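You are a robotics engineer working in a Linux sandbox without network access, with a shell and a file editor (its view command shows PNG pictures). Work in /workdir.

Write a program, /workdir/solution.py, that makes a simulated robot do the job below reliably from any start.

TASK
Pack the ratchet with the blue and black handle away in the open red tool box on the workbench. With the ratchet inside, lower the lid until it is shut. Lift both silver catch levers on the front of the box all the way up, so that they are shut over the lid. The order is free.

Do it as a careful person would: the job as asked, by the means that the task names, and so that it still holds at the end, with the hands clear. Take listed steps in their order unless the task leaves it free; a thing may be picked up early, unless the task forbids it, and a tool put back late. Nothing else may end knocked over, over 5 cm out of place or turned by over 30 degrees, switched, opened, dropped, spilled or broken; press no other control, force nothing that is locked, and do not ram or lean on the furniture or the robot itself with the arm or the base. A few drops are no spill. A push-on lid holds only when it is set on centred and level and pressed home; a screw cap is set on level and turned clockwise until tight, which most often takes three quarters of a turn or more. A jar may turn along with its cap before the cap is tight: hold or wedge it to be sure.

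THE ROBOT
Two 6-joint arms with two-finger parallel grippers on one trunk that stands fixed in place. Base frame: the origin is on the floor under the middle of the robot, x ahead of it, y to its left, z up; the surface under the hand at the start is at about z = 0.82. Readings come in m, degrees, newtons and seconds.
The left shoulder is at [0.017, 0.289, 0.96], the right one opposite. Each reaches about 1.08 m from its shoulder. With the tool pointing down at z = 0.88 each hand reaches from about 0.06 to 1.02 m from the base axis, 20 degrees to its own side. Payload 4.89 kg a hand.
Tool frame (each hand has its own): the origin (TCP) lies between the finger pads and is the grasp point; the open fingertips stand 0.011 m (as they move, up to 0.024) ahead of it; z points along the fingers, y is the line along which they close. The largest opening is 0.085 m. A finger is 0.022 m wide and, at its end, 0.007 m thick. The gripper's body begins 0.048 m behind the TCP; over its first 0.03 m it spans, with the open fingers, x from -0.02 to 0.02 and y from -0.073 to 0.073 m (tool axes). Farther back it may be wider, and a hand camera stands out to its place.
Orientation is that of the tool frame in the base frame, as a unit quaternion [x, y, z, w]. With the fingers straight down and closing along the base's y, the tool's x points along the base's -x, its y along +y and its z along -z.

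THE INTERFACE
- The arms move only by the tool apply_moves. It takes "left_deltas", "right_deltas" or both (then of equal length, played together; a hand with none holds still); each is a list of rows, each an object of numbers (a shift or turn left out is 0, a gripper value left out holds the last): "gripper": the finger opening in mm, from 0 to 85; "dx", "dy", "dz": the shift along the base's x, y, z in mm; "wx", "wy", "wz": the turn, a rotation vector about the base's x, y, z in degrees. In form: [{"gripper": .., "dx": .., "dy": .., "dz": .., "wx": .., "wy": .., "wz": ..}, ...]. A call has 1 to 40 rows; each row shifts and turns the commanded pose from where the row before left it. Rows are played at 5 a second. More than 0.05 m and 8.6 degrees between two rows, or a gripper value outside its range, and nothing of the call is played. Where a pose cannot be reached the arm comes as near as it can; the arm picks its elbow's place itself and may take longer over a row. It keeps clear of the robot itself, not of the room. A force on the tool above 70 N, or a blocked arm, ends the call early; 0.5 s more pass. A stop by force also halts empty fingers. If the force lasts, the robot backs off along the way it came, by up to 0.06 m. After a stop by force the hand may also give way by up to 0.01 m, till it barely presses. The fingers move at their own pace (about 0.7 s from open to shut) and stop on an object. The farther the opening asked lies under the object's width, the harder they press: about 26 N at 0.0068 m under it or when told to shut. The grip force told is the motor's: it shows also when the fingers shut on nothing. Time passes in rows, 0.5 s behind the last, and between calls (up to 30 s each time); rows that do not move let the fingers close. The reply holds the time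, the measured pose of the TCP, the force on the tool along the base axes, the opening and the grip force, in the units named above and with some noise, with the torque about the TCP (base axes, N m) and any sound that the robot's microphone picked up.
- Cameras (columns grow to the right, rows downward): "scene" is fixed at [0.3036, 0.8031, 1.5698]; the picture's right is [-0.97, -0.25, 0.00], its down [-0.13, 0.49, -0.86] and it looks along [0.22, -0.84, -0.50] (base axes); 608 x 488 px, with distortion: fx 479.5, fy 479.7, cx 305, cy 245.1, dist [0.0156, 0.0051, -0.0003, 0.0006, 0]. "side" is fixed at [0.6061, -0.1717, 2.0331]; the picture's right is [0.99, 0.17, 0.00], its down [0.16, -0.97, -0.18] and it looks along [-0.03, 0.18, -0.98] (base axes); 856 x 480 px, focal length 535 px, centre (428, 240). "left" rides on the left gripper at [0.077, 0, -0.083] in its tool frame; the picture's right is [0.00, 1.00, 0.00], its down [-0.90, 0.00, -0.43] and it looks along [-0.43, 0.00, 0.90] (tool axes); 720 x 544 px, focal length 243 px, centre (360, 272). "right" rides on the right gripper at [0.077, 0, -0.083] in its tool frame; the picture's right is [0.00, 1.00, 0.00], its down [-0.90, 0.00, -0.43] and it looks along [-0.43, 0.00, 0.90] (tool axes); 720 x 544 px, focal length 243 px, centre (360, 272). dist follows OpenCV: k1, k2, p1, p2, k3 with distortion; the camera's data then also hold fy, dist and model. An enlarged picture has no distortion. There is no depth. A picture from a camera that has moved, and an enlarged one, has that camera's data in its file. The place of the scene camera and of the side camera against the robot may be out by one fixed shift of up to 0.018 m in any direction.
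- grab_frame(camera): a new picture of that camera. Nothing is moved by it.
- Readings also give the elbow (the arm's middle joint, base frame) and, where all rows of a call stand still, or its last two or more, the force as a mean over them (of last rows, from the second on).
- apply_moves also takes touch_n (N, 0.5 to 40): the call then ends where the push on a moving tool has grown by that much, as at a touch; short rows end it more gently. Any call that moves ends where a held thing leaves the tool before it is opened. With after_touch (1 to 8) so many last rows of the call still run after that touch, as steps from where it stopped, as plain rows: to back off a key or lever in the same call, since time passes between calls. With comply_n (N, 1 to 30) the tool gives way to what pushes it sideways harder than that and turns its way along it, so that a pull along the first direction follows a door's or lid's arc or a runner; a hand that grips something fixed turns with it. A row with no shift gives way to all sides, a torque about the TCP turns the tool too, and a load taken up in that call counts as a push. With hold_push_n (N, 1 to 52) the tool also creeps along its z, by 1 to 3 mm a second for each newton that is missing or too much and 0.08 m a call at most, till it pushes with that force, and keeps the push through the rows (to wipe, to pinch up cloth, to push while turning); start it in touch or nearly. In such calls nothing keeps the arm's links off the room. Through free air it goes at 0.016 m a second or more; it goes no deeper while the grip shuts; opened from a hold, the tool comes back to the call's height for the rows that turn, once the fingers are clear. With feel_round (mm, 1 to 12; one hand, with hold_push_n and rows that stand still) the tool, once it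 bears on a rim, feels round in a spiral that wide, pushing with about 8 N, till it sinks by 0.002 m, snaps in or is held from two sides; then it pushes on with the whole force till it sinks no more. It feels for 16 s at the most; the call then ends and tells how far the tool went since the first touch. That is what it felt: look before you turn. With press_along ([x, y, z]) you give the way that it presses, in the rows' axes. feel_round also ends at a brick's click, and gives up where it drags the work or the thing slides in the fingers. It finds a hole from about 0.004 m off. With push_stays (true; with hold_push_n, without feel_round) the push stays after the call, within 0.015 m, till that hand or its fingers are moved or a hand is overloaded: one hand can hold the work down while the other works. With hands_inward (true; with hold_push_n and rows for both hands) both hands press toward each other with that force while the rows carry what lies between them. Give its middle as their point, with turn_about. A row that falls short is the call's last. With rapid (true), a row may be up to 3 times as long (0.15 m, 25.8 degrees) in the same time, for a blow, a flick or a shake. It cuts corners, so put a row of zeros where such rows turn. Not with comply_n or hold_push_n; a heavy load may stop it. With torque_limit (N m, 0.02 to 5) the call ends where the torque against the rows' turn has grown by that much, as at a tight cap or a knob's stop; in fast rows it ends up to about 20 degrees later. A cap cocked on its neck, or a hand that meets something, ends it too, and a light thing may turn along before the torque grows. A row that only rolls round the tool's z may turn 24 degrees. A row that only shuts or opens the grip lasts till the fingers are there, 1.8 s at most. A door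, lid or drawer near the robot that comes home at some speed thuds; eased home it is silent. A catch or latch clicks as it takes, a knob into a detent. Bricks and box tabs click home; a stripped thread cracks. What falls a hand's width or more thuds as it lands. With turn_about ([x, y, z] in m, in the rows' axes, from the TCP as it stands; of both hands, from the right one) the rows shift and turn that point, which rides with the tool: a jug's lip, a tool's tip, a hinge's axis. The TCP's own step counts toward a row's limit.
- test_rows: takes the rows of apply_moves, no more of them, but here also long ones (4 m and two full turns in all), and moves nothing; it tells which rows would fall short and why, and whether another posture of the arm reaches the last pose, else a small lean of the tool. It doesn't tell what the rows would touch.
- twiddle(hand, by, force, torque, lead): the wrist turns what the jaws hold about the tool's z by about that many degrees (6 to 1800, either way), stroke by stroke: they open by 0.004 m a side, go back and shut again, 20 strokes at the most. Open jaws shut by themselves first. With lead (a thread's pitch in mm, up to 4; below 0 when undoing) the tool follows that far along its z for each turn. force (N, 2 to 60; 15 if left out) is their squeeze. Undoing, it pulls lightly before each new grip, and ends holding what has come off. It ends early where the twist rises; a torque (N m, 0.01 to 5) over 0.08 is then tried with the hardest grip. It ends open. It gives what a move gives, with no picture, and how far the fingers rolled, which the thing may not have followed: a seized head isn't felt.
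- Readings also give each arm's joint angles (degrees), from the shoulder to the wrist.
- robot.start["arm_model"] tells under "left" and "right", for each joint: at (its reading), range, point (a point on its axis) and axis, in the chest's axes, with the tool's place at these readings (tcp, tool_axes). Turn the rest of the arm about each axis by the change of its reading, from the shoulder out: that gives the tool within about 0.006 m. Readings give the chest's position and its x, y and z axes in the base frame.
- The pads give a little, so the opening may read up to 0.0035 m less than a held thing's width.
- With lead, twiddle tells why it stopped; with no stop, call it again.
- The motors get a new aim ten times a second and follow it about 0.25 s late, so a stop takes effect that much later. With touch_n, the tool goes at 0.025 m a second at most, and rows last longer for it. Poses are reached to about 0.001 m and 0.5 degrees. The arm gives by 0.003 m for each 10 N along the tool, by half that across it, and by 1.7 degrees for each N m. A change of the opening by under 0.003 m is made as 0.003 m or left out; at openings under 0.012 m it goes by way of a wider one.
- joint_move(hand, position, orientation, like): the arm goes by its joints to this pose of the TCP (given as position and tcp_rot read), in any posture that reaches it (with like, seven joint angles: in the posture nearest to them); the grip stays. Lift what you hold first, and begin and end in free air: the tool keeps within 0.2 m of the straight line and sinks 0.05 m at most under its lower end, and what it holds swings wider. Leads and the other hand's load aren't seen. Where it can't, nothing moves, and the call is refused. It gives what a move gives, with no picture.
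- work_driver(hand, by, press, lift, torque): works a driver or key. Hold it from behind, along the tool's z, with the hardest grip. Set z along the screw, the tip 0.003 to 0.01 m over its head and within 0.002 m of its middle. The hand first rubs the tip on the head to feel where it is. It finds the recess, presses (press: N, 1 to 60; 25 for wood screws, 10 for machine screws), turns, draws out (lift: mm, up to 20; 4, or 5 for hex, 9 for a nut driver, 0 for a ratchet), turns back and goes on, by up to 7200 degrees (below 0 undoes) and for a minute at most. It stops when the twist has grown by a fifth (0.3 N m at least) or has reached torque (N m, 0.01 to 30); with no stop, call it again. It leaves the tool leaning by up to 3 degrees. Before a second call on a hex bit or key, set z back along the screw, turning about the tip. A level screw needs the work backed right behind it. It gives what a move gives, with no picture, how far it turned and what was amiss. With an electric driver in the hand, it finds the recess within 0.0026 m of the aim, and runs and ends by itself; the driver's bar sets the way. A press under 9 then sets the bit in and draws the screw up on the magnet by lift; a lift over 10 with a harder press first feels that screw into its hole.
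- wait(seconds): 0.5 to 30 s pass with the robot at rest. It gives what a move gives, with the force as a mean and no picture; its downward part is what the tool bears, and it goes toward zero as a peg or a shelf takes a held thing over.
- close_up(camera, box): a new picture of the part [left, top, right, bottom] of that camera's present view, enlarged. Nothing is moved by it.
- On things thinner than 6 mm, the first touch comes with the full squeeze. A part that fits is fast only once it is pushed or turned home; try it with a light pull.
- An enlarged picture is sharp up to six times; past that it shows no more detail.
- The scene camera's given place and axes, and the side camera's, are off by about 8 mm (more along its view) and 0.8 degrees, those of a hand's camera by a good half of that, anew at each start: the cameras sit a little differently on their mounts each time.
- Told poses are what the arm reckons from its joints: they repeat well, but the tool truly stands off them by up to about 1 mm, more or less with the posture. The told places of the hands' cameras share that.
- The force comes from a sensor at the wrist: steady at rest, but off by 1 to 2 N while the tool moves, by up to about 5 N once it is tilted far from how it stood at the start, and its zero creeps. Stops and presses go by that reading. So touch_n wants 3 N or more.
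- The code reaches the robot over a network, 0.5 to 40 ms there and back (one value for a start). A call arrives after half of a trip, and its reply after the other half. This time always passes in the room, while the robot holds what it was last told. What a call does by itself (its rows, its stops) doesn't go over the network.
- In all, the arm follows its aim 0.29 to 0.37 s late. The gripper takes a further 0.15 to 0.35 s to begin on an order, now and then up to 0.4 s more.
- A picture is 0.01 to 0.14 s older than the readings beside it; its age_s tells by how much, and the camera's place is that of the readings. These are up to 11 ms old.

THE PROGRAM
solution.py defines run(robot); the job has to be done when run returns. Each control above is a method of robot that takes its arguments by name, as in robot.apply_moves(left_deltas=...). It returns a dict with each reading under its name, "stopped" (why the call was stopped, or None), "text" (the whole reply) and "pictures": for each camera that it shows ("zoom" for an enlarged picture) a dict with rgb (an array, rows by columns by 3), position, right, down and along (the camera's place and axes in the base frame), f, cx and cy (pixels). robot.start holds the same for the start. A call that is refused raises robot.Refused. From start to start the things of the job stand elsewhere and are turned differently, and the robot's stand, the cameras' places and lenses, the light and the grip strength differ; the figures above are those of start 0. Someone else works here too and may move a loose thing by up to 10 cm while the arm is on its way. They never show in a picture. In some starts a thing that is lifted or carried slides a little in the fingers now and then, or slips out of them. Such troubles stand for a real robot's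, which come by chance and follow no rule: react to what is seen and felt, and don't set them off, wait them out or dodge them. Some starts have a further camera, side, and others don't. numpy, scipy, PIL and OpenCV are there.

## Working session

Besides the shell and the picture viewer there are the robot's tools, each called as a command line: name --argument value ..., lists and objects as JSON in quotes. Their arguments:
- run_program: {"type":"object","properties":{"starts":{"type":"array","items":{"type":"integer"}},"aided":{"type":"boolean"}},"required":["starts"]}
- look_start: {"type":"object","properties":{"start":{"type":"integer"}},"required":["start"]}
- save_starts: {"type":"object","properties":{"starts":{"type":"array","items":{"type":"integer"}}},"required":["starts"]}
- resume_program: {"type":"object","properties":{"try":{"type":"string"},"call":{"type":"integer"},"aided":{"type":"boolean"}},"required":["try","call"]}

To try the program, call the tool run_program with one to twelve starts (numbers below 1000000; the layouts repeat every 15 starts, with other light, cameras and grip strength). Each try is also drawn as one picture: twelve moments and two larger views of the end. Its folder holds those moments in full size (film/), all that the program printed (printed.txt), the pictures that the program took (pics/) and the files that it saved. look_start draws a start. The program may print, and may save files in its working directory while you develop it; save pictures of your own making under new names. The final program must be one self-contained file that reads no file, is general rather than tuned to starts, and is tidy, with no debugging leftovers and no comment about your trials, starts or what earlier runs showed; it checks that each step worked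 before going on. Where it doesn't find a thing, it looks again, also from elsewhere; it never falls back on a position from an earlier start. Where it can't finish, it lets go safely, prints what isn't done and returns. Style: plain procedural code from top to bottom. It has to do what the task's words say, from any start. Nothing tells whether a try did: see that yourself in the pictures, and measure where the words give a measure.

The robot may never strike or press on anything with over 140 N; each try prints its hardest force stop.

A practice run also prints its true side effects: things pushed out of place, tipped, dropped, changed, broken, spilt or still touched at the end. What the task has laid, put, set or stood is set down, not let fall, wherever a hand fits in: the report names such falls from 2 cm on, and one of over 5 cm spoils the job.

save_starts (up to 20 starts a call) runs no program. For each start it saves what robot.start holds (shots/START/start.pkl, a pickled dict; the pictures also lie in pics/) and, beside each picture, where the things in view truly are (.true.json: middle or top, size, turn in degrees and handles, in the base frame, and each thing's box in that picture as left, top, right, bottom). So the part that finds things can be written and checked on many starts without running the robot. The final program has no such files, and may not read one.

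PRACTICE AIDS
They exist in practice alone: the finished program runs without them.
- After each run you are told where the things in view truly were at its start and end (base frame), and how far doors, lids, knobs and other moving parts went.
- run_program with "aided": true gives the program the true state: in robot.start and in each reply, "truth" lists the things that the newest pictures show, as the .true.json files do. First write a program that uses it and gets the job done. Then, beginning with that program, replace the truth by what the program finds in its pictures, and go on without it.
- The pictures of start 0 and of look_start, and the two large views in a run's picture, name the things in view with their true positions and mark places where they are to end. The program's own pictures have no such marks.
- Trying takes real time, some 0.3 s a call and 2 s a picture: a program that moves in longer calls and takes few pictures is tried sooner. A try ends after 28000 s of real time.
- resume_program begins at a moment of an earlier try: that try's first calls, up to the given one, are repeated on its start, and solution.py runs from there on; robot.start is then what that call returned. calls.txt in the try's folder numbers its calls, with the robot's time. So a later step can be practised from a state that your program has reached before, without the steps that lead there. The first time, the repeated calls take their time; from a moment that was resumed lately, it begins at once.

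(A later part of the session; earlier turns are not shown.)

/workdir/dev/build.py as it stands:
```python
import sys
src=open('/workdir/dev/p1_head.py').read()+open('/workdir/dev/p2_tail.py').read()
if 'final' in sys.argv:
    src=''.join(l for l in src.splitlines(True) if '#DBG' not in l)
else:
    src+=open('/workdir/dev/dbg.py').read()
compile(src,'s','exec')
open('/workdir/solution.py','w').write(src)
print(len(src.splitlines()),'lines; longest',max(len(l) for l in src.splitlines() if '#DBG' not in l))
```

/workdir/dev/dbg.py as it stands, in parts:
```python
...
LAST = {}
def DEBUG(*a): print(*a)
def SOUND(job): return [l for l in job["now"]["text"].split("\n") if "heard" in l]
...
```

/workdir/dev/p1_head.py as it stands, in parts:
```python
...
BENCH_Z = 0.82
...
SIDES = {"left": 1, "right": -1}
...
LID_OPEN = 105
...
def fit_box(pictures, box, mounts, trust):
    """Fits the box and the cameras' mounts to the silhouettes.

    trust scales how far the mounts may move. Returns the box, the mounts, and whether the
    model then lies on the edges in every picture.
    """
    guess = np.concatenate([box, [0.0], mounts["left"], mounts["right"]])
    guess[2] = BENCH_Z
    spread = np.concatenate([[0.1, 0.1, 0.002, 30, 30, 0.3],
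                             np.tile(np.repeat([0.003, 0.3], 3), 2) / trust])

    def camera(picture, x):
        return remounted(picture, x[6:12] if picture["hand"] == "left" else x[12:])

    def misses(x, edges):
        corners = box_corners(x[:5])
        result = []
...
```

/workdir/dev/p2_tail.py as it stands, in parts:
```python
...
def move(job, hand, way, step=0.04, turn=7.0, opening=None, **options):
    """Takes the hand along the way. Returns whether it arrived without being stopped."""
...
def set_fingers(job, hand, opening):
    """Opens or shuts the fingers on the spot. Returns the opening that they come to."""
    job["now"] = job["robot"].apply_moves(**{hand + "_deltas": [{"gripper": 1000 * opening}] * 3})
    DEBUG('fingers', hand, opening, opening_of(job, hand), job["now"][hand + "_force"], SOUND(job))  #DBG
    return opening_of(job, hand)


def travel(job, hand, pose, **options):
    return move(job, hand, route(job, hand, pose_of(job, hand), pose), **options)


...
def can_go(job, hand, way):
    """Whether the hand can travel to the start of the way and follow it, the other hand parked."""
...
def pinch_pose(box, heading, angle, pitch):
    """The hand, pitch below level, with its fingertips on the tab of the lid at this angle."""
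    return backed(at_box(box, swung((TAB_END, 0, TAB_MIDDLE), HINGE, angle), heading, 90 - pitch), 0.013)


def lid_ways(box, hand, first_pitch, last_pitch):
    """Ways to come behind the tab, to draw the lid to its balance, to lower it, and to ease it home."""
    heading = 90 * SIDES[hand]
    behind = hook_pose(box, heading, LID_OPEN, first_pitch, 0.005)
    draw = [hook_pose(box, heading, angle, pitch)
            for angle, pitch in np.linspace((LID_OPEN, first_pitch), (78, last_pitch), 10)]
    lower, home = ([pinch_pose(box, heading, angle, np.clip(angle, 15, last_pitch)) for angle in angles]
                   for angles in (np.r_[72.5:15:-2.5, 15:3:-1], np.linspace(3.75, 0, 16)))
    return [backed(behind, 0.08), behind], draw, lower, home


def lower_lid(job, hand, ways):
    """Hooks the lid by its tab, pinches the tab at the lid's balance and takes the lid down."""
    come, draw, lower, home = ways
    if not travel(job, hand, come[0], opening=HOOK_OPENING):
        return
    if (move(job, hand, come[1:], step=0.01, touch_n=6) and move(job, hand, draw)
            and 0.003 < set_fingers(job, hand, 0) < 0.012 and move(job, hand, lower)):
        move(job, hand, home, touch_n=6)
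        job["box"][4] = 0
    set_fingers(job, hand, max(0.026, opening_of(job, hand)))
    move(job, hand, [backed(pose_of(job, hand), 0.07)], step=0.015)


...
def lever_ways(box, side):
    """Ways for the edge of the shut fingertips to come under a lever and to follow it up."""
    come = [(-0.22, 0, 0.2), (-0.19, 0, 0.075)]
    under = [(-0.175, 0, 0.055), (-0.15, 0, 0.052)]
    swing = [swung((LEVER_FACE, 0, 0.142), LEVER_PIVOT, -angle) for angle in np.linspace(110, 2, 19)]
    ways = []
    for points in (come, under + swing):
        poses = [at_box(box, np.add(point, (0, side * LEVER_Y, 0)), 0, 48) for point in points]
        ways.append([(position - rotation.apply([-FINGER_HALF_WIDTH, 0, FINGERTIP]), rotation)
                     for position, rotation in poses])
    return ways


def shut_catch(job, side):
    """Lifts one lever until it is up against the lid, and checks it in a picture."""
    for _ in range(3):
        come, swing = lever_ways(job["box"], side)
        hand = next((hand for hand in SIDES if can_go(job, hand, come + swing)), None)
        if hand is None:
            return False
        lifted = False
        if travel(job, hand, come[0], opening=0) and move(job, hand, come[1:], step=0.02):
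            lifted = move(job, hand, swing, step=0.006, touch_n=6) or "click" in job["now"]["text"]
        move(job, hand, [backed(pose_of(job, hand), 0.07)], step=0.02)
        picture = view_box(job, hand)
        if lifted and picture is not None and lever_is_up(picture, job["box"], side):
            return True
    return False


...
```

run_program --starts '[0,6,14]' --aided true

```text
start 0: the program ran to its end; ended at 173 s after 96 calls; force stops 0; side effects: none; picture: runs/010_start0/film.png
truly, at the start (base frame, m): ratchet middle [0.35, -0.161, 0.836], turned 106.0 degrees; tool box top [0.68, 0.08, 0.822], turned 90.0 degrees; tool box lid middle [0.851, 0.08, 1.037], turned to 105.0 degrees (shut 0.0, open 105.0); left tool box catch middle [0.553, 0.2, 0.902], turned to 100.0 degrees (shut 0.0, open 100.0); right tool box catch middle [0.553, -0.04, 0.902], turned to 100.0 degrees (shut 0.0, open 100.0)
truly, at the end (base frame, m): ratchet middle [0.682, 0.076, 0.839], turned 90.0 degrees; tool box top [0.68, 0.08, 0.822], turned 90.0 degrees; tool box lid middle [0.677, 0.08, 0.987], turned to -0.0 degrees (shut 0.0, open 105.0); left tool box catch middle [0.57, 0.2, 0.938], turned to 0.0 degrees (shut 0.0, open 100.0); right tool box catch middle [0.57, -0.04, 0.938], turned to 0.2 degrees (shut 0.0, open 100.0); 13 mm spanner middle [0.37, -0.5, 0.824], turned 0.0 degrees
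truly, parts that move: tool box lid turns from 0 (shut) to 105 (open) degrees: 105 at the start, -0 to 105 on the way, -0 at the end; left tool box catch turns from 0 (shut) to 100 (open) degrees: 100 at the start, 0 to 100 on the way, 0 at the end; right tool box catch turns from 0 (shut) to 100 (open) degrees: 100 at the start, 0.2 to 100 on the way, 0.2 at the end
cross 1.6 yaw -0.6 tilt 0 span 0.086 [0.33 0.  ]
fingers right 0 0.0157 [0.4, -0.2, 0.6] []
collar [0.0016 0.4228]
fit [ 6.778000e-01  8.090000e-02  8.222000e-01 -1.750000e-01  1.367728e+02] hits [(74, 80)] True
  box err mm [ 2.2 -1.2 -2.2] yaw 0.06 lid 136.8 [105.0, 100.0, 100.0]
fingers right 0.045 0.0448 [0.2, -0.5, 0.2] []
  ratchet [0.679 0.07  0.832] err along 2.9 across 2.0 yaw -0.2 tilt 0 span 0.086 [0.31 0.04]
fit [ 6.817000e-01  7.990000e-02  8.213000e-01 -4.505000e-01  1.042921e+02] hits [(82, 93)] True
  box err mm [-1.7 -0.7 -1.3] yaw -0.21 lid 104.3 [105.0, 100.0, 100.0]
lid left (55, 76)
fingers left 0 0.0064 [1.1, -0.2, 0.5] []
  moved left t 103.3 [0.5555, 0.0809, 0.9863] off 0.0018 0.3 F [-5.1, -1.5, -0.2] w 0.0077  []
  moved left t 104.7 [0.5554, 0.0808, 0.9845] off 0.0128 0.2 F [-6.1, 0.7, -0.2] w 0.008 stopped in row 4 (left hand): the force on the tool changed by as much as w []
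fingers left 0.026 0.0269 [-4.0, -0.9, -4.3] ['heard: thud']
  moved left t 108.4 [0.4903, 0.0807, 1.0024] off 0.0040 0.8 F [-1.2, -0.8, -0.6] w 0.0256  []
fit [ 0.6808  0.0797  0.8208 -0.3177  0.2105] hits [(85, 106)] True
  box err mm [-1.3 -0.3 -0.8] yaw -0.32 lid 0.2 [-0.0, 100.0, 100.0]
  moved left t 120.5 [0.5066, 0.2006, 0.8873] off 0.0895 0.3 F [-1.1, -0.4, 0.1] w 0.0 stopped in row 14 (left hand): the force on the tool changed by as much as  []
fit [ 0.6816  0.0799  0.8214 -0.3799  0.0789] hits [(86, 97)] True
  box err mm [-1.6 -0.6 -1.4] yaw -0.14 lid 0.1 [-0.0, 89.6, 100.0]
  moved left t 136.7 [0.5404, 0.2017, 0.9708] off 0.0010 0.5 F [-1.4, -0.3, -0.7] w 0.0  ['heard: click']
fit [ 0.6813  0.0794  0.8211 -0.4181  0.0912] hits [(93, 98)] True
  box err mm [-1.3 -0.2 -1.1] yaw -0.18 lid 0.1 [-0.0, 0.2, 100.0]
lever 1 [-0.02 -0.02 -0.02 -0.03 -0.01 -0.02 -0.02 -0.02 -0.02 -0.03 -0.03 -0.03]
  moved left t 148.7 [0.5051, -0.0389, 0.8867] off 0.0905 0.3 F [-1.1, 0.2, -0.3] w 0.0 stopped in row 14 (left hand): the force on the tool changed by as much as  []
fit [ 0.6814  0.08    0.8209 -0.3208  0.1382] hits [(93, 97)] True
  box err mm [-0.9 -0.5 -0.9] yaw -0.32 lid 0.1 [-0.0, 0.1, 91.2]
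  moved left t 164.9 [0.5389, -0.0392, 0.9697] off 0.0008 0.2 F [-1.3, -0.1, -0.2] w 0.0  ['heard: click']
fit [ 0.6812  0.0799  0.8209 -0.3979  0.1728] hits [(99, 99)] True
  box err mm [-0.7 -0.6 -0.9] yaw -0.40 lid 0.2 [-0.0, 0.0, 0.2]
lever -1 [-0.   -0.01 -0.01 -0.   -0.01 -0.01 -0.02 -0.02 -0.01 -0.01 -0.01 -0.01]
The ratchet is packed and the box is latched.

start 6: the program ran to its end; ended at 156 s after 76 calls; force stops 0; side effects: none; picture: runs/010_start6/film.png
truly, at the start (base frame, m): ratchet middle [0.463, -0.264, 0.836], turned -179.0 degrees; tool box top [0.78, 0.13, 0.822], turned 90.0 degrees; tool box lid middle [0.951, 0.13, 1.037], turned to 105.0 degrees (shut 0.0, open 105.0); left tool box catch middle [0.653, 0.25, 0.902], turned to 100.0 degrees (shut 0.0, open 100.0); right tool box catch middle [0.653, 0.01, 0.902], turned to 100.0 degrees (shut 0.0, open 100.0)
truly, at the end (base frame, m): ratchet middle [0.781, 0.076, 0.839], turned -90.0 degrees; tool box top [0.781, 0.13, 0.822], turned 90.0 degrees; tool box lid middle [0.778, 0.13, 0.987], turned to -0.0 degrees (shut 0.0, open 105.0); left tool box catch middle [0.671, 0.25, 0.938], turned to 0.0 degrees (shut 0.0, open 100.0); right tool box catch middle [0.671, 0.01, 0.938], turned to 0.2 degrees (shut 0.0, open 100.0)
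truly, parts that move: tool box lid turns from 0 (shut) to 105 (open) degrees: 105 at the start, -0 to 105 on the way, -0 at the end; left tool box catch turns from 0 (shut) to 100 (open) degrees: 100 at the start, 0 to 100 on the way, 0 at the end; right tool box catch turns from 0 (shut) to 100 (open) degrees: 100 at the start, 0.2 to 100 on the way, 0.2 at the end
  ratchet [ 0.476 -0.265  0.832] err along -4.3 across 1.1 yaw -0.5 tilt 0 span 0.089 [0.24 0.06]
fingers right 0 0.016 [-1.4, 0.8, 1.2] []
collar [0.0035 0.0943]
fit [7.804000e-01 1.306000e-01 8.205000e-01 2.640000e-02 1.304851e+02] hits [(90, 93)] True
  box err mm [ 0.1 -0.5 -0.5] yaw 0.03 lid 130.5 [105.0, 100.0, 100.0]
  moved right t 46.5 [0.7812, 0.0502, 0.8517] off 0.0033 0.1 F [-0.2, 0.1, -0.9] w 0.016 stopped in row 7 (right hand): the force on the tool changed by as much as  []
fingers right 0.045 0.0452 [-0.1, 0.0, -0.1] []
  ratchet [0.781 0.088 0.832] err along -3.5 across 0.5 yaw 0.2 tilt 0 span 0.086 [0.38 0.06]
fit [ 7.822000e-01  1.280000e-01  8.198000e-01 -3.010000e-02  1.057529e+02] hits [(71, 82)] True
  box err mm [-1.7  2.   0.2] yaw -0.03 lid 105.8 [105.0, 100.0, 100.0]
lid left (55, 76)
fingers left 0 0.006 [1.7, 0.3, 2.3] []
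  moved left t 84.5 [0.6551, 0.1279, 0.9741] off 0.0040 0.4 F [-3.4, 2.1, -1.1] w 0.0084 stopped in row 16 (left hand): the force on the tool changed by as much as  []
fingers left 0.026 0.0268 [-3.2, 2.3, -1.2] []
fit [ 0.7826  0.1281  0.8204 -0.1991 -0.0885] hits [(83, 100)] True
  box err mm [-2.1  1.5 -0.4] yaw -0.20 lid -0.1 [-0.0, 100.0, 100.0]
  moved left t 101.1 [0.608, 0.2485, 0.8867] off 0.0897 0.3 F [0.2, 0.6, -0.6] w 0.0 stopped in row 14 (left hand): the force on the tool changed by as much as  []
fit [ 0.7822  0.1285  0.8198 -0.3184  0.1477] hits [(81, 93)] True
  box err mm [-1.8  0.9  0.2] yaw -0.32 lid 0.1 [-0.0, 90.4, 100.0]
  moved left t 118.2 [0.6417, 0.2494, 0.9689] off 0.0004 0.4 F [-0.1, 0.5, -1.3] w 0.0  ['heard: click']
fit [ 0.7826  0.1285  0.8206 -0.2628 -0.0805] hits [(86, 93)] True
  box err mm [-2.1  1.  -0.6] yaw -0.26 lid -0.1 [-0.0, 0.2, 100.0]
lever 1 [-0.02 -0.   -0.04 -0.03 -0.01 -0.03 -0.04 -0.04 -0.03 -0.04 -0.02 -0.04]
  moved left t 131.0 [0.6078, 0.0097, 0.887] off 0.0893 0.2 F [-0.1, 0.4, -0.8] w 0.0 stopped in row 14 (left hand): the force on the tool changed by as much as  []
fit [ 0.7822  0.1288  0.8196 -0.2066  0.1374] hits [(86, 93)] True
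  box err mm [-1.7  0.9  0.4] yaw -0.21 lid 0.1 [-0.0, 0.1, 93.9]
  moved left t 148.0 [0.6404, 0.0095, 0.9687] off 0.0004 0.4 F [0.0, 0.2, -1.0] w 0.0  ['heard: click']
fit [ 0.7822  0.1285  0.8201 -0.2019  0.0882] hits [(92, 93)] True
  box err mm [-1.7  1.1 -0.1] yaw -0.20 lid 0.1 [-0.0, 0.0, 0.2]
lever -1 [-0.03 -0.02 -0.01 -0.01 -0.01 -0.02 -0.03 -0.02 -0.04 -0.03 -0.01 -0.01]
The ratchet is packed and the box is latched.

start 14: the program ran to its end; ended at 137 s after 69 calls; force stops 0; side effects: none; picture: runs/010_start14/film.png
truly, at the start (base frame, m): ratchet middle [0.456, 0.007, 0.836], turned -65.0 degrees; tool box top [0.68, 0.13, 0.822], turned 90.0 degrees; tool box lid middle [0.851, 0.13, 1.037], turned to 105.0 degrees (shut 0.0, open 105.0); left tool box catch middle [0.553, 0.25, 0.902], turned to 100.0 degrees (shut 0.0, open 100.0); right tool box catch middle [0.553, 0.01, 0.902], turned to 100.0 degrees (shut 0.0, open 100.0)
truly, at the end (base frame, m): ratchet middle [0.68, 0.131, 0.839], turned -89.0 degrees; tool box top [0.68, 0.13, 0.822], turned 90.0 degrees; tool box lid middle [0.677, 0.13, 0.987], turned to -0.0 degrees (shut 0.0, open 105.0); left tool box catch middle [0.57, 0.25, 0.938], turned to 0.0 degrees (shut 0.0, open 100.0); right tool box catch middle [0.57, 0.01, 0.938], turned to 0.2 degrees (shut 0.0, open 100.0); 13 mm spanner middle [0.37, -0.45, 0.824], turned 0.0 degrees
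truly, parts that move: tool box lid turns from 0 (shut) to 105 (open) degrees: 105 at the start, -0 to 105 on the way, -0 at the end; left tool box catch turns from 0 (shut) to 100 (open) degrees: 100 at the start, 0 to 100 on the way, 0 at the end; right tool box catch turns from 0 (shut) to 100 (open) degrees: 100 at the start, 0.2 to 100 on the way, 0.2 at the end
e-01 7.15000e-02 1.05205e+02] hits [(87, 98), (92, 108), (107, 134), (82, 93), (121, 141)] True
  box err mm [-0.5  1.6 -1.3] yaw 0.07 lid 105.2 [105.0, 100.0, 100.0]
  ratchet [0.453 0.014 0.832] err along 1.5 across -0.3 yaw 0.1 tilt 0 span 0.083 [0.16 0.02]
plan left -0.07 [-0.  0.  0.] False
  ratchet [0.452 0.01  0.832] err along 4.9 across -2.0 yaw -0.0 tilt 0 span 0.083 [0.17 0.05]
  ratchet [0.453 0.009 0.832] err along 6.3 across -2.1 yaw -0.2 tilt 0 span 0.085 [0.17 0.11]
fingers left 0 0.0288 [1.0, -0.2, 0.5] []
  moved left t 35.1 [0.3436, 0.1375, 0.8479] off 0.0006 0.5 F [0.6, -1.5, 0.6] w 0.0288 stopped in row 1 (left hand): the force on the tool changed by as much as w []
fingers left 0.045 0.0456 [0.2, -0.2, 0.5] []
  ratchet [0.371 0.076 0.832] err along 4.0 across -1.6 yaw 0.4 tilt 0 span 0.083 [0.18 0.04]
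plan left 0.038 [-0.  0.  0.] True
  ratchet [0.37  0.078 0.832] err along 1.4 across -2.2 yaw 0.3 tilt 0 span 0.084 [0.22 0.01]
  ratchet [0.37  0.078 0.832] err along 1.6 across -2.5 yaw 0.4 tilt 0 span 0.085 [0.23 0.  ]
fingers left 0 0.0156 [1.8, 0.0, -0.2] []
collar [0.0024]
fit [6.781000e-01 1.302000e-01 8.213000e-01 7.760000e-02 1.394015e+02] hits [(78, 93)] True
  box err mm [ 2.4 -0.1 -1.3] yaw 0.08 lid 139.4 [105.0, 100.0, 100.0]
fingers left 0.045 0.0451 [-0.1, 0.1, 0.3] []
  ratchet [0.679 0.139 0.832] err along 1.0 across -1.2 yaw 0.1 tilt 0 span 0.084 [0.37 0.06]
fit [6.813000e-01 1.288000e-01 8.210000e-01 4.220000e-02 1.394015e+02] hits [(84, 123)] True
  box err mm [-0.8  1.3 -1. ] yaw 0.04 lid 139.4 [105.0, 100.0, 100.0]
lid left (55, 76)
fingers left 0 0.0065 [1.6, -0.4, 0.4] []
fingers left 0.026 0.0264 [-1.4, -1.4, 0.5] []
fit [0.6807 0.1288 0.8206 0.038  0.3219] hits [(82, 106)] True
  box err mm [-1.1  1.3 -0.6] yaw 0.04 lid 0.3 [-0.0, 100.0, 100.0]
  moved left t 114.1 [0.539, 0.2484, 0.9701] off 0.0003 0.1 F [1.1, -0.7, 0.5] w 0.0  ['heard: click']
fit [ 0.6807  0.1283  0.8206 -0.068   0.2477] hits [(90, 97)] True
  box err mm [-1.2  1.5 -0.6] yaw -0.07 lid 0.2 [-0.0, 0.2, 100.0]
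lever 1 [-0.02 -0.03 -0.02 -0.04 -0.01 -0.02 -0.03 -0.03 -0.02 -0.03 -0.03 -0.02]
  moved left t 130.0 [0.5387, 0.0083, 0.9701] off 0.0005 0.2 F [1.3, -0.5, 0.6] w 0.0  ['heard: click']
fit [0.6807 0.1288 0.8208 0.0646 0.2474] hits [(97, 97)] True
  box err mm [-1.2  1.3 -0.8] yaw 0.06 lid 0.2 [-0.0, 0.0, 0.2]
lever -1 [-0.02 -0.02 -0.02 -0.02 -0.01 -0.02 -0.02 -0.02 -0.01 -0.01 -0.02 -0.02]
The ratchet is packed and the box is latched.
```

```bash
cd /workdir && python3 - <<'EOF'
s=open('dev/p1_head.py').read()
s=s.replace("""    guess[2] = BENCH_Z
    spread = np.concatenate([[0.1, 0.1, 0.002, 30, 30, 0.3],""","""    guess[2], guess[4] = BENCH_Z, LID_OPEN if box[4] > LID_OPEN / 2 else 0
    spread = np.concatenate([[0.1, 0.1, 0.002, 30, 1.5, 0.3],""")
open('dev/p1_head.py','w').write(s)
s=open('dev/p2_tail.py').read()
s=s.replace("heading, 90 - pitch), 0.013)","heading, 90 - pitch), 0.015)")
s=s.replace("(np.r_[72.5:15:-2.5, 15:3:-1], np.linspace(3.75, 0, 16)))","(np.r_[72.5:25:-2.5], np.r_[25:4:-1.5, 4:-0.1:-0.25]))")
s=s.replace("""        move(job, hand, home, touch_n=6)
        job["box"][4] = 0
""","""        set_fingers(job, hand, 0.016)
        move(job, hand, home, touch_n=12)
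        job["box"][4] = 0
""")
s=s.replace("""    under = [(-0.175, 0, 0.055), (-0.15, 0, 0.052)]
""","""    under = [(-0.175, 0, 0.055), (-0.15, 0, 0.052)]
""").replace("for points in (come, under + swing):","for points in (come, under, swing):")
s=s.replace("""        come, swing = lever_ways(job["box"], side)
        hand = next((hand for hand in SIDES if can_go(job, hand, come + swing)), None)""","""        come, under, swing = lever_ways(job["box"], side)
        hand = next((hand for hand in SIDES if can_go(job, hand, come + under + swing)), None)""")
s=s.replace("""        lifted = False
        if travel(job, hand, come[0], opening=0) and move(job, hand, come[1:], step=0.02):
            lifted = move(job, hand, swing, step=0.006, touch_n=6) or "click" in job["now"]["text"]
""","""        lifted = (travel(job, hand, come[0], opening=0) and move(job, hand, come[1:], step=0.02)
                  and move(job, hand, under, step=0.01, touch_n=6)
                  and (move(job, hand, swing, touch_n=15) or "click" in job["now"]["text"]))
""")
open('dev/p2_tail.py','w').write(s)
s=open('dev/dbg.py').read()
s=s.replace("def DEBUG(*a): print(*a)","np.set_printoptions(suppress=True)\ndef DEBUG(*a):\n    with open('log.txt','a') as f: print(*a, file=f)")
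s=s.replace('print("  ','DEBUG("  ')
open('dev/dbg.py','w').write(s)
EOF
python3 dev/build.py; cat runs/010_start0/printed.txt | head -30
```

```text
864 lines; longest 231
fit [ 6.798000e-01  8.080000e-02  8.205000e-01 -3.270000e-02  1.047939e+02] hits [(78, 98), (80, 98)] True
  box err mm [ 0.2 -0.8 -0.5] yaw 0.21 lid 104.8 [105.0, 100.0, 100.0]
fit [ 6.808000e-01  7.930000e-02  8.213000e-01 -2.649000e-01  1.047716e+02] hits [(78, 99), (78, 97), (107, 130), (84, 95), (115, 132)] True
  box err mm [-0.8  0.3 -1.3] yaw -0.03 lid 104.8 [105.0, 100.0, 100.0]
  ratchet None ([0.35, -0.161, 0.836], 106.0, 0)
  ratchet [ 0.353 -0.164  0.832] err along 4.8 across -2.0 yaw 0.1 tilt 0 span 0.084 [0.29 0.02]
plan right 0.038 [-0.  0.  0.] True
  ratchet [ 0.35  -0.168  0.832] err along 2.1 across 1.8 yaw -0.3 tilt 0 span 0.085 [0.3 0. ]
  ratchet None ([0.317, -0.223, 0.836], 96.0, 0)
fingers right 0.045 0.0451 [-0.1, 0.1, 0.2] []
  ratchet [ 0.313 -0.238  0.832] err along -0.1 across 2.5 yaw -0.5 tilt 0 span 0.084 [0.27 0.  ]
plan right 0.038 [-0.  0.  0.] True
  ratchet [ 0.314 -0.236  0.832] err along 1.8 across 1.6 yaw -0.3 tilt 0 span 0.084 [0.31 0.01]
  ratchet [ 0.314 -0.236  0.832] err along 2.6 across 1.7 yaw -0.3 tilt 0 span 0.086 [0.33 0.  ]
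fingers right 0 0.0157 [0.8, -0.4, 0.6] []
collar [0.0019 0.4167]
  moved right t 43.6 [0.3233, -0.2003, 0.9496] off 0.0865 0.4 F [0.0, -0.1, -0.6] w 0.0 stopped in row 6 (right hand): the held thing left the tool; the commanded  []
fingers right 0.045 0.0448 [0.1, 0.0, -0.6] []
  ratchet [ 0.317 -0.242  0.832] err along 1.7 across 1.6 yaw -0.6 tilt 0 span 0.084 [0.26 0.01]
plan right 0.038 [-0.  0.  0.] True
  ratchet [ 0.317 -0.242  0.832] err along 2.1 across 1.5 yaw -0.6 tilt 0 span 0.085 [0.3 0. ]
  ratchet [ 0.317 -0.242  0.832] err along 2.6 across 1.6 yaw -0.6 tilt 0 span 0.086 [0.33 0.  ]
fingers right 0 0.0157 [0.4, -0.2, 0.6] []
collar [0.0016 0.4228]
fit [ 6.778000e-01  8.090000e-02  8.222000e-01 -1.750000e-01  1.367728e+02] hits [(74, 80)] True
  box err mm [ 2.2 -1.2 -2.2] yaw 0.06 lid 136.8 [105.0, 100.0, 100.0]
fingers right 0.045 0.0448 [0.2, -0.5, 0.2] []
  ratchet [0.679 0.07  0.832] err along 2.9 across 2.0 yaw -0.2 tilt 0 span 0.086 [0.31 0.04]
fit [ 6.817000e-01  7.990000e-02  8.213000e-01 -4.505000e-01  1.042921e+02] hits [(82, 93)] True
  box err mm [-1.7 -0.7 -1.3] yaw -0.21 lid 104.3 [105.0, 100.0, 100.0]
```

run_program --starts '[0,1,2,3,4,5,7,8,9,10,11,12]' --aided true

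```text
start 0: the program ran to its end; ended at 130 s after 63 calls; force stops 0; side effects: none; picture: runs/011_start0/film.png
truly, at the start (base frame, m): ratchet middle [0.35, -0.161, 0.836], turned 106.0 degrees; tool box top [0.68, 0.08, 0.822], turned 90.0 degrees; tool box lid middle [0.851, 0.08, 1.037], turned to 105.0 degrees (shut 0.0, open 105.0); left tool box catch middle [0.553, 0.2, 0.902], turned to 100.0 degrees (shut 0.0, open 100.0); right tool box catch middle [0.553, -0.04, 0.902], turned to 100.0 degrees (shut 0.0, open 100.0)
truly, at the end (base frame, m): ratchet middle [0.681, 0.074, 0.839], turned 89.0 degrees; tool box top [0.68, 0.08, 0.822], turned 90.0 degrees; tool box lid middle [0.677, 0.08, 0.987], turned to -0.0 degrees (shut 0.0, open 105.0); left tool box catch middle [0.57, 0.2, 0.938], turned to 0.0 degrees (shut 0.0, open 100.0); right tool box catch middle [0.57, -0.04, 0.938], turned to 0.2 degrees (shut 0.0, open 100.0); 13 mm spanner middle [0.37, -0.5, 0.824], turned 0.0 degrees
truly, parts that move: tool box lid turns from 0 (shut) to 105 (open) degrees: 105 at the start, -0 to 105 on the way, -0 at the end; left tool box catch turns from 0 (shut) to 100 (open) degrees: 100 at the start, 0 to 100 on the way, 0 at the end; right tool box catch turns from 0 (shut) to 100 (open) degrees: 100 at the start, 0.2 to 100 on the way, 0.2 at the end
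The ratchet is packed and the box is latched.

start 1: the program ran to its end; ended at 119 s after 60 calls; force stops 0; side effects: none; picture: runs/011_start1/film.png
truly, at the start (base frame, m): ratchet middle [0.355, 0.046, 0.836], turned -165.0 degrees; tool box top [0.73, 0.18, 0.822], turned 90.0 degrees; tool box lid middle [0.901, 0.18, 1.037], turned to 105.0 degrees (shut 0.0, open 105.0); left tool box catch middle [0.603, 0.3, 0.902], turned to 100.0 degrees (shut 0.0, open 100.0); right tool box catch middle [0.603, 0.06, 0.902], turned to 100.0 degrees (shut 0.0, open 100.0)
truly, at the end (base frame, m): ratchet middle [0.731, 0.177, 0.839], turned -90.0 degrees; tool box top [0.729, 0.18, 0.822], turned 90.0 degrees; tool box lid middle [0.726, 0.18, 0.987], turned to -0.0 degrees (shut 0.0, open 105.0); left tool box catch middle [0.619, 0.3, 0.938], turned to 0.0 degrees (shut 0.0, open 100.0); right tool box catch middle [0.619, 0.06, 0.938], turned to 0.2 degrees (shut 0.0, open 100.0)
truly, parts that move: tool box lid turns from 0 (shut) to 105 (open) degrees: 105 at the start, -0 to 105 on the way, -0 at the end; left tool box catch turns from 0 (shut) to 100 (open) degrees: 100 at the start, 0 to 100 on the way, 0 at the end; right tool box catch turns from 0 (shut) to 100 (open) degrees: 100 at the start, 0.2 to 100 on the way, 0.2 at the end
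The ratchet is packed and the box is latched.

start 2: the program ran to its end; ended at 130 s after 65 calls; force stops 0; side effects: none; picture: runs/011_start2/film.png
truly, at the start (base frame, m): ratchet middle [0.334, -0.082, 0.836], turned 39.0 degrees; tool box top [0.73, 0.13, 0.822], turned 90.0 degrees; tool box lid middle [0.901, 0.13, 1.037], turned to 105.0 degrees (shut 0.0, open 105.0); left tool box catch middle [0.603, 0.25, 0.902], turned to 100.0 degrees (shut 0.0, open 100.0); right tool box catch middle [0.603, 0.01, 0.902], turned to 100.0 degrees (shut 0.0, open 100.0)
truly, at the end (base frame, m): ratchet middle [0.73, 0.045, 0.839], turned 91.0 degrees; tool box top [0.729, 0.13, 0.822], turned 90.0 degrees; tool box lid middle [0.726, 0.13, 0.987], turned to -0.0 degrees (shut 0.0, open 105.0); left tool box catch middle [0.619, 0.25, 0.938], turned to 0.0 degrees (shut 0.0, open 100.0); right tool box catch middle [0.619, 0.01, 0.938], turned to 0.2 degrees (shut 0.0, open 100.0); 13 mm spanner middle [0.42, -0.45, 0.824], turned 0.0 degrees
truly, parts that move: tool box lid turns from 0 (shut) to 105 (open) degrees: 105 at the start, -0 to 105 on the way, -0 at the end; left tool box catch turns from 0 (shut) to 100 (open) degrees: 100 at the start, 0 to 100 on the way, 0 at the end; right tool box catch turns from 0 (shut) to 100 (open) degrees: 100 at the start, 0.2 to 100 on the way, 0.2 at the end
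The ratchet is packed and the box is latched.

start 3: the program ran to its end; ended at 122 s after 59 calls; force stops 0; side effects: none; picture: runs/011_start3/film.png
truly, at the start (base frame, m): ratchet middle [0.473, -0.105, 0.836], turned -128.0 degrees; tool box top [0.73, 0.08, 0.822], turned 90.0 degrees; tool box lid middle [0.901, 0.08, 1.037], turned to 105.0 degrees (shut 0.0, open 105.0); left tool box catch middle [0.603, 0.2, 0.902], turned to 100.0 degrees (shut 0.0, open 100.0); right tool box catch middle [0.603, -0.04, 0.902], turned to 100.0 degrees (shut 0.0, open 100.0)
truly, at the end (base frame, m): ratchet middle [0.692, 0.057, 0.839], turned -95.0 degrees; tool box top [0.729, 0.08, 0.822], turned 90.0 degrees; tool box lid middle [0.727, 0.08, 0.987], turned to -0.0 degrees (shut 0.0, open 105.0); left tool box catch middle [0.619, 0.2, 0.938], turned to 0.0 degrees (shut 0.0, open 100.0); right tool box catch middle [0.619, -0.04, 0.938], turned to 0.2 degrees (shut 0.0, open 100.0); 13 mm spanner middle [0.42, -0.5, 0.824], turned 0.0 degrees
truly, parts that move: tool box lid turns from 0 (shut) to 105 (open) degrees: 105 at the start, -0 to 105 on the way, -0 at the end; left tool box catch turns from 0 (shut) to 100 (open) degrees: 100 at the start, 0 to 100 on the way, 0 at the end; right tool box catch turns from 0 (shut) to 100 (open) degrees: 100 at the start, 0.2 to 100 on the way, 0.2 at the end
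The ratchet is packed and the box is latched.

start 4: the program ran to its end; ended at 118 s after 60 calls; force stops 0; side effects: none; picture: runs/011_start4/film.png
truly, at the start (base frame, m): ratchet middle [0.473, 0.033, 0.836], turned -119.0 degrees; tool box top [0.68, 0.18, 0.822], turned 90.0 degrees; tool box lid middle [0.851, 0.18, 1.037], turned to 105.0 degrees (shut 0.0, open 105.0); left tool box catch middle [0.553, 0.3, 0.902], turned to 100.0 degrees (shut 0.0, open 100.0); right tool box catch middle [0.553, 0.06, 0.902], turned to 100.0 degrees (shut 0.0, open 100.0)
truly, at the end (base frame, m): ratchet middle [0.679, 0.181, 0.839], turned -89.0 degrees; tool box top [0.68, 0.18, 0.822], turned 90.0 degrees; tool box lid middle [0.677, 0.18, 0.987], turned to -0.0 degrees (shut 0.0, open 105.0); left tool box catch middle [0.57, 0.3, 0.938], turned to 0.0 degrees (shut 0.0, open 100.0); right tool box catch middle [0.57, 0.06, 0.938], turned to 0.2 degrees (shut 0.0, open 100.0); 13 mm spanner middle [0.37, -0.4, 0.824], turned 0.0 degrees
truly, parts that move: tool box lid turns from 0 (shut) to 105 (open) degrees: 105 at the start, -0 to 105 on the way, -0 at the end; left tool box catch turns from 0 (shut) to 100 (open) degrees: 100 at the start, 0 to 100 on the way, 0 at the end; right tool box catch turns from 0 (shut) to 100 (open) degrees: 100 at the start, 0.2 to 100 on the way, 0.2 at the end
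The ratchet is packed and the box is latched.

start 5: the program ran to its end; ended at 153 s after 85 calls; force stops 0; side effects: none; picture: runs/011_start5/film.png
truly, at the start (base frame, m): ratchet middle [0.277, -0.055, 0.836], turned 113.0 degrees; tool box top [0.654, 0.104, 0.822], turned 92.0 degrees; tool box lid middle [0.825, 0.109, 1.037], turned to 105.0 degrees (shut 0.0, open 105.0); left tool box catch middle [0.523, 0.22, 0.902], turned to 100.0 degrees (shut 0.0, open 100.0); right tool box catch middle [0.53, -0.02, 0.902], turned to 100.0 degrees (shut 0.0, open 100.0)
truly, at the end (base frame, m): ratchet middle [0.654, 0.105, 0.839], turned 92.0 degrees; tool box top [0.653, 0.104, 0.822], turned 92.0 degrees; tool box lid middle [0.651, 0.104, 0.987], turned to -0.0 degrees (shut 0.0, open 105.0); left tool box catch middle [0.54, 0.22, 0.938], turned to 0.0 degrees (shut 0.0, open 100.0); right tool box catch middle [0.547, -0.019, 0.938], turned to 0.0 degrees (shut 0.0, open 100.0); 13 mm spanner middle [0.37, -0.5, 0.824], turned 0.0 degrees
truly, parts that move: tool box lid turns from 0 (shut) to 105 (open) degrees: 105 at the start, -0 to 105 on the way, -0 at the end; left tool box catch turns from 0 (shut) to 100 (open) degrees: 100 at the start, 0 to 100 on the way, 0 at the end; right tool box catch turns from 0 (shut) to 100 (open) degrees: 100 at the start, 0 to 100 on the way, 0 at the end
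The ratchet is packed and the box is latched.

start 7: the program ran to its end; ended at 150 s after 81 calls; force stops 0; side effects: none; picture: runs/011_start7/film.png
truly, at the start (base frame, m): ratchet middle [0.459, -0.355, 0.836], turned -38.0 degrees; tool box top [0.741, 0.165, 0.822], turned 84.0 degrees; tool box lid middle [0.911, 0.147, 1.037], turned to 105.0 degrees (shut 0.0, open 105.0); left tool box catch middle [0.627, 0.297, 0.902], turned to 100.0 degrees (shut 0.0, open 100.0); right tool box catch middle [0.602, 0.059, 0.902], turned to 100.0 degrees (shut 0.0, open 100.0)
truly, at the end (base frame, m): ratchet middle [0.741, 0.169, 0.839], turned -95.0 degrees; tool box top [0.741, 0.165, 0.822], turned 84.0 degrees; tool box lid middle [0.738, 0.165, 0.987], turned to -0.0 degrees (shut 0.0, open 105.0); left tool box catch middle [0.644, 0.296, 0.938], turned to 0.0 degrees (shut 0.0, open 100.0); right tool box catch middle [0.619, 0.057, 0.938], turned to 0.0 degrees (shut 0.0, open 100.0); 13 mm spanner middle [0.47, -0.5, 0.824], turned 0.0 degrees
truly, parts that move: tool box lid turns from 0 (shut) to 105 (open) degrees: 105 at the start, -0 to 105 on the way, -0 at the end; left tool box catch turns from 0 (shut) to 100 (open) degrees: 100 at the start, 0 to 100 on the way, 0 at the end; right tool box catch turns from 0 (shut) to 100 (open) degrees: 100 at the start, -0 to 100 on the way, 0 at the end
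The ratchet is packed and the box is latched.

start 8: the program ran to its end; ended at 130 s after 63 calls; force stops 0; side effects: none; picture: runs/011_start8/film.png
truly, at the start (base frame, m): ratchet middle [0.458, -0.239, 0.836], turned 18.0 degrees; tool box top [0.73, 0.08, 0.822], turned 90.0 degrees; tool box lid middle [0.901, 0.08, 1.037], turned to 105.0 degrees (shut 0.0, open 105.0); left tool box catch middle [0.603, 0.2, 0.902], turned to 100.0 degrees (shut 0.0, open 100.0); right tool box catch middle [0.603, -0.04, 0.902], turned to 100.0 degrees (shut 0.0, open 100.0)
truly, at the end (base frame, m): ratchet middle [0.728, 0.027, 0.839], turned 90.0 degrees; tool box top [0.728, 0.08, 0.822], turned 90.0 degrees; tool box lid middle [0.725, 0.08, 0.987], turned to -0.0 degrees (shut 0.0, open 105.0); left tool box catch middle [0.619, 0.2, 0.938], turned to 0.0 degrees (shut 0.0, open 100.0); right tool box catch middle [0.618, -0.04, 0.938], turned to 0.2 degrees (shut 0.0, open 100.0); 13 mm spanner middle [0.42, -0.5, 0.824], turned 0.0 degrees
truly, parts that move: tool box lid turns from 0 (shut) to 105 (open) degrees: 105 at the start, -0 to 105 on the way, -0 at the end; left tool box catch turns from 0 (shut) to 100 (open) degrees: 100 at the start, 0 to 100 on the way, 0 at the end; right tool box catch turns from 0 (shut) to 100 (open) degrees: 100 at the start, 0.2 to 100 on the way, 0.2 at the end
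The ratchet is packed and the box is latched.

start 9: the program ran to its end; ended at 127 s after 63 calls; force stops 0; side effects: none; picture: runs/011_start9/film.png
truly, at the start (base frame, m): ratchet middle [0.477, -0.329, 0.836], turned -132.0 degrees; tool box top [0.73, 0.13, 0.822], turned 90.0 degrees; tool box lid middle [0.901, 0.13, 1.037], turned to 105.0 degrees (shut 0.0, open 105.0); left tool box catch middle [0.603, 0.25, 0.902], turned to 100.0 degrees (shut 0.0, open 100.0); right tool box catch middle [0.603, 0.01, 0.902], turned to 100.0 degrees (shut 0.0, open 100.0)
truly, at the end (base frame, m): ratchet middle [0.726, 0.082, 0.839], turned -90.0 degrees; tool box top [0.728, 0.13, 0.822], turned 90.0 degrees; tool box lid middle [0.725, 0.13, 0.987], turned to -0.0 degrees (shut 0.0, open 105.0); left tool box catch middle [0.618, 0.25, 0.938], turned to 0.0 degrees (shut 0.0, open 100.0); right tool box catch middle [0.618, 0.01, 0.938], turned to 0.2 degrees (shut 0.0, open 100.0); 13 mm spanner middle [0.42, -0.45, 0.824], turned 0.0 degrees
truly, parts that move: tool box lid turns from 0 (shut) to 105 (open) degrees: 105 at the start, -0 to 105 on the way, -0 at the end; left tool box catch turns from 0 (shut) to 100 (open) degrees: 100 at the start, 0 to 100 on the way, 0 at the end; right tool box catch turns from 0 (shut) to 100 (open) degrees: 100 at the start, 0.2 to 100 on the way, 0.2 at the end
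The ratchet is packed and the box is latched.

start 10: the program ran to its end; ended at 122 s after 60 calls; force stops 0; side effects: none; picture: runs/011_start10/film.png
truly, at the start (base frame, m): ratchet middle [0.295, -0.075, 0.836], turned 132.0 degrees; tool box top [0.68, 0.08, 0.822], turned 90.0 degrees; tool box lid middle [0.851, 0.08, 1.037], turned to 105.0 degrees (shut 0.0, open 105.0); left tool box catch middle [0.553, 0.2, 0.902], turned to 100.0 degrees (shut 0.0, open 100.0); right tool box catch middle [0.553, -0.04, 0.902], turned to 100.0 degrees (shut 0.0, open 100.0)
truly, at the end (base frame, m): ratchet middle [0.679, 0.082, 0.839], turned 90.0 degrees; tool box top [0.679, 0.08, 0.822], turned 90.0 degrees; tool box lid middle [0.676, 0.08, 0.987], turned to -0.0 degrees (shut 0.0, open 105.0); left tool box catch middle [0.569, 0.2, 0.938], turned to 0.0 degrees (shut 0.0, open 100.0); right tool box catch middle [0.569, -0.04, 0.938], turned to 0.2 degrees (shut 0.0, open 100.0); 13 mm spanner middle [0.37, -0.5, 0.824], turned 0.0 degrees
truly, parts that move: tool box lid turns from 0 (shut) to 105 (open) degrees: 105 at the start, -0 to 105 on the way, -0 at the end; left tool box catch turns from 0 (shut) to 100 (open) degrees: 100 at the start, 0 to 100 on the way, 0 at the end; right tool box catch turns from 0 (shut) to 100 (open) degrees: 100 at the start, 0.2 to 100 on the way, 0.2 at the end
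The ratchet is packed and the box is latched.

start 11: the program ran to its end; ended at 141 s after 70 calls; force stops 0; side effects: none; picture: runs/011_start11/film.png
truly, at the start (base frame, m): ratchet middle [0.444, -0.241, 0.836], turned -83.0 degrees; tool box top [0.68, 0.08, 0.822], turned 90.0 degrees; tool box lid middle [0.851, 0.08, 1.037], turned to 105.0 degrees (shut 0.0, open 105.0); left tool box catch middle [0.553, 0.2, 0.902], turned to 100.0 degrees (shut 0.0, open 100.0); right tool box catch middle [0.553, -0.04, 0.902], turned to 100.0 degrees (shut 0.0, open 100.0)
truly, at the end (base frame, m): ratchet middle [0.68, 0.118, 0.839], turned -91.0 degrees; tool box top [0.679, 0.08, 0.822], turned 90.0 degrees; tool box lid middle [0.676, 0.08, 0.987], turned to -0.0 degrees (shut 0.0, open 105.0); left tool box catch middle [0.569, 0.201, 0.938], turned to 0.0 degrees (shut 0.0, open 100.0); right tool box catch middle [0.569, -0.039, 0.938], turned to 0.2 degrees (shut 0.0, open 100.0); 13 mm spanner middle [0.37, -0.5, 0.824], turned 0.0 degrees
truly, parts that move: tool box lid turns from 0 (shut) to 105 (open) degrees: 105 at the start, -0 to 105 on the way, -0 at the end; left tool box catch turns from 0 (shut) to 100 (open) degrees: 100 at the start, -0 to 100 on the way, 0 at the end; right tool box catch turns from 0 (shut) to 100 (open) degrees: 100 at the start, 0.2 to 100 on the way, 0.2 at the end
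The ratchet is packed and the box is latched.

start 12: the program ran to its end; ended at 126 s after 62 calls; force stops 0; side effects: none; picture: runs/011_start12/film.png
truly, at the start (base frame, m): ratchet middle [0.35, -0.123, 0.836], turned -85.0 degrees; tool box top [0.629, 0.102, 0.822], turned 95.0 degrees; tool box lid middle [0.799, 0.118, 1.037], turned to 105.0 degrees (shut 0.0, open 105.0); left tool box catch middle [0.491, 0.209, 0.902], turned to 100.0 degrees (shut 0.0, open 100.0); right tool box catch middle [0.513, -0.03, 0.902], turned to 100.0 degrees (shut 0.0, open 100.0)
truly, at the end (base frame, m): ratchet middle [0.63, 0.1, 0.839], turned -84.0 degrees; tool box top [0.628, 0.102, 0.822], turned 95.0 degrees; tool box lid middle [0.626, 0.101, 0.987], turned to -0.0 degrees (shut 0.0, open 105.0); left tool box catch middle [0.508, 0.211, 0.938], turned to 0.0 degrees (shut 0.0, open 100.0); right tool box catch middle [0.53, -0.028, 0.938], turned to 0.2 degrees (shut 0.0, open 100.0); 13 mm spanner middle [0.37, -0.45, 0.824], turned 0.0 degrees
truly, parts that move: tool box lid turns from 0 (shut) to 105 (open) degrees: 105 at the start, -0 to 105 on the way, -0 at the end; left tool box catch turns from 0 (shut) to 100 (open) degrees: 100 at the start, 0 to 100 on the way, 0 at the end; right tool box catch turns from 0 (shut) to 100 (open) degrees: 100 at the start, 0.2 to 100 on the way, 0.2 at the end
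The ratchet is packed and the box is latched.
```

```bash
cd /workdir && cat > dev/logs.py <<'EOF'
import sys,glob,re
pat=sys.argv[1]
for d in sorted(glob.glob(f'/workdir/runs/{pat}_start*'),key=lambda p:int(p.split('start')[-1])):
    try: L=open(d+'/log.txt').read().splitlines()
    except: print(d,'no log'); continue
    print('==',d.split('/')[-1])
    for l in L:
        if l.startswith('fit') and l.endswith('True'): continue
        if l.startswith('  box err'):
            v=[float(x) for x in re.findall(r'-?\d+\.\d*',l)[:4]]
            if max(map(abs,v[:3]))<2.6 and abs(v[3])<.6: continue
        if l.startswith('  ratchet [') and 'err' in l:
            m=re.search(r'along (\S+) across (\S+) yaw (\S+) tilt (\S+)',l)
            if abs(float(m[1]))<8 and abs(float(m[2]))<5 and abs(float(m[3]))<4 and float(m[4])<3: continue
        if l.startswith('fingers') and l.endswith('[]'):
            f=l.split(); F=[float(x) for x in re.findall(r'-?\d+\.\d+',l[l.index('['):])]
            if max(map(abs,F))<6 and (float(f[2])>0 or 0.0055<float(f[3])<0.007 or 0.015<float(f[3])<0.0168): continue
        if l.startswith('lever') and max(float(x) for x in re.findall(r'-?\d+\.\d*',l))<0.1: continue
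        if l.startswith('collar') and min([float(x) for x in re.findall(r'\d+\.\d*',l)]+[1])<0.008: continue
        if l.startswith('lid left (55'): continue
        if "w 0.0  ['heard: click']" in l: continue
        l=l.replace('the force on the tool changed by as much as','TOUCH').replace('(right hand)','').replace('(left hand)','')
        print('  ',l[:190])
EOF
python3 dev/logs.py 011
```

```text
== 011_start0
     ratchet None ([0.35, -0.161, 0.836], 106.0, 0)
   plan right 0.038 [-0.  0.  0.] True
     box err mm [ 2.  -1.1 -2.9] yaw -0.00 lid 105.6 [105.0, 100.0, 100.0]
     moved left t 85.8 [0.5521, 0.0798, 0.9749] off 0.0030 0.5 F [-5.3, -1.0, 2.1] w 0.0163  []
== 011_start1
   plan left 0.038 [ -0.   0. 180.] True
== 011_start2
     ratchet None ([0.334, -0.082, 0.836], 39.0, 0)
   plan right 0.038 [-0.  0.  0.] True
     box err mm [-1.8 32.7 -0.6] yaw 0.28 lid 105.4 [105.0, 100.0, 100.0]
     box err mm [-1.  32.  -0.8] yaw 0.25 lid 105.5 [105.0, 100.0, 100.0]
   fit [  0.7308   0.0984   0.82     0.2143 105.    ] hits [(31, 99)] False
     moved left t 86.7 [0.6018, 0.1292, 0.9728] off 0.0018 0.3 F [-5.5, -2.7, 1.2] w 0.0161  []
== 011_start3
     box err mm [-2.9  7.  -1.3] yaw 0.28 lid 104.6 [105.0, 100.0, 100.0]
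   plan right 0.038 [ -0.   0. 180.] True
     moved right t 37.3 [0.7293, 0.0511, 1.0344] off 0.0011 0.3 F [-0.7, 0.4, 0.5] w 0.0 stopped in row 12 : the held thing left the tool; the commanded ['heard: thud']
== 011_start4
     box err mm [-5.3  2.3  2.4] yaw 0.03 lid 104.5 [105.0, 100.0, 100.0]
   plan left 0.038 [ -0.   0. 180.] True
== 011_start5
   plan left 0.038 [ -0.   0. 180.] True
     moved left t 34.2 [0.413, 0.0222, 1.0358] off 0.2653 14.2 F [-0.4, -0.3, -0.4] w 0.0 stopped in row 6 : the held thing left the tool; the commanded p ['heard: thud']
   plan left 0.038 [ -0.   0. 180.] True
     moved left t 49.7 [0.378, -0.0052, 0.9344] off 0.1006 0.4 F [-0.1, -0.6, -0.1] w 0.0 stopped in row 5 : the held thing left the tool; the commanded p []
   plan left 0.038 [ -0.   0. 180.] True
     moved left t 109.2 [0.5269, 0.1003, 0.9736] off 0.0034 0.5 F [-4.8, -2.2, 2.3] w 0.016  []
== 011_start7
     box err mm [-3.6 -1.  -0.3] yaw -0.44 lid 105.3 [105.0, 100.0, 100.0]
     ratchet None ([0.459, -0.355, 0.836], -38.0, 0)
   plan right 0.038 [-0.  0.  0.] True
     ratchet None ([0.461, -0.288, 0.836], -51.0, 0)
   plan right 0.038 [-0.  0.  0.] True
     moved right t 46.3 [0.735, 0.0889, 1.0356] off 0.0010 0.2 F [-0.4, 0.0, -0.5] w 0.0 stopped in row 16 : the held thing left the tool; the commanded ['heard: thud']
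   plan left 0.038 [-0.  0.  0.] False
     box err mm [-2.9 -1.6 -0. ] yaw -0.21 lid 104.2 [105.0, 100.0, 100.0]
     box err mm [-3.2 -1.8  0.4] yaw 0.12 lid 0.1 [-0.0, 100.0, 100.0]
     box err mm [-3.5 -1.3 -0.2] yaw 0.08 lid -0.0 [-0.0, 0.0, 100.0]
     box err mm [-3.3 -1.9 -0.3] yaw -0.05 lid -0.1 [-0.0, 0.0, 0.0]
== 011_start8
     box err mm [ 1.4 -3.6  0.7] yaw 0.34 lid 105.0 [105.0, 100.0, 100.0]
     ratchet None ([0.458, -0.239, 0.836], 18.0, 0)
   plan right 0.038 [-0.  0.  0.] True
     moved right t 45.3 [0.7304, 0.0588, 0.8504] off 0.0019 0.5 F [0.3, -0.1, -1.3] w 0.0156 stopped in row 7 : TOUCH  []
     moved left t 84.7 [0.6013, 0.0794, 0.9745] off 0.0032 0.6 F [-1.0, -2.0, -2.6] w 0.016  []
== 011_start9
     box err mm [-5.5  3.7  1.3] yaw 0.03 lid 104.7 [105.0, 100.0, 100.0]
     ratchet None ([0.477, -0.329, 0.836], -132.0, 0)
   plan right 0.038 [ -0.   0. 180.] True
     moved right t 45.1 [0.729, 0.0524, 0.851] off 0.0026 0.3 F [0.0, -0.2, -1.9] w 0.0157 stopped in row 7 : TOUCH  []
     moved left t 83.4 [0.6014, 0.131, 0.9734] off 0.0035 0.6 F [-2.7, 2.8, 2.4] w 0.016  []
== 011_start10
   plan left 0.038 [ -0.   0. 180.] True
== 011_start11
     box err mm [-2.6  4.6 -0.2] yaw 0.13 lid 104.5 [105.0, 100.0, 100.0]
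     ratchet [ 0.432 -0.15   0.832] err along -82.5 across -0.8 yaw -178.3 tilt 0 span 0.076 [0.04 0.  ]
   plan right 0.038 [-0.  0.  0.] True
   plan right 0.038 [-0.  0.  0.] True
     box err mm [ -1.6 -34.6   0.1] yaw 0.13 lid 105.5 [105.0, 100.0, 100.0]
     box err mm [ -1.3 -41.4  -0.1] yaw 0.13 lid 105.4 [105.0, 100.0, 100.0]
   fit [  0.6825   0.1212   0.82    -0.4278 105.    ] hits [(32, 89)] False
     moved left t 96.2 [0.5522, 0.0827, 0.973] off 0.0032 0.2 F [-4.5, -1.2, -0.1] w 0.016  []
     moved left t 99.9 [0.4863, 0.0827, 0.9892] off 0.0030 0.5 F [0.2, -0.4, -2.2] w 0.026  []
     box err mm [-2.  -2.8  0. ] yaw -0.22 lid -0.1 [-0.0, 100.0, 100.0]
== 011_start12
     box err mm [-3.1 -0.6  0.2] yaw 0.07 lid 104.6 [105.0, 100.0, 100.0]
   plan right 0.038 [ -0.   0. 180.] True
     moved right t 43.9 [0.6331, 0.0735, 0.8501] off 0.0019 0.2 F [0.5, 0.1, -2.0] w 0.016 stopped in row 7 : TOUCH  []
```

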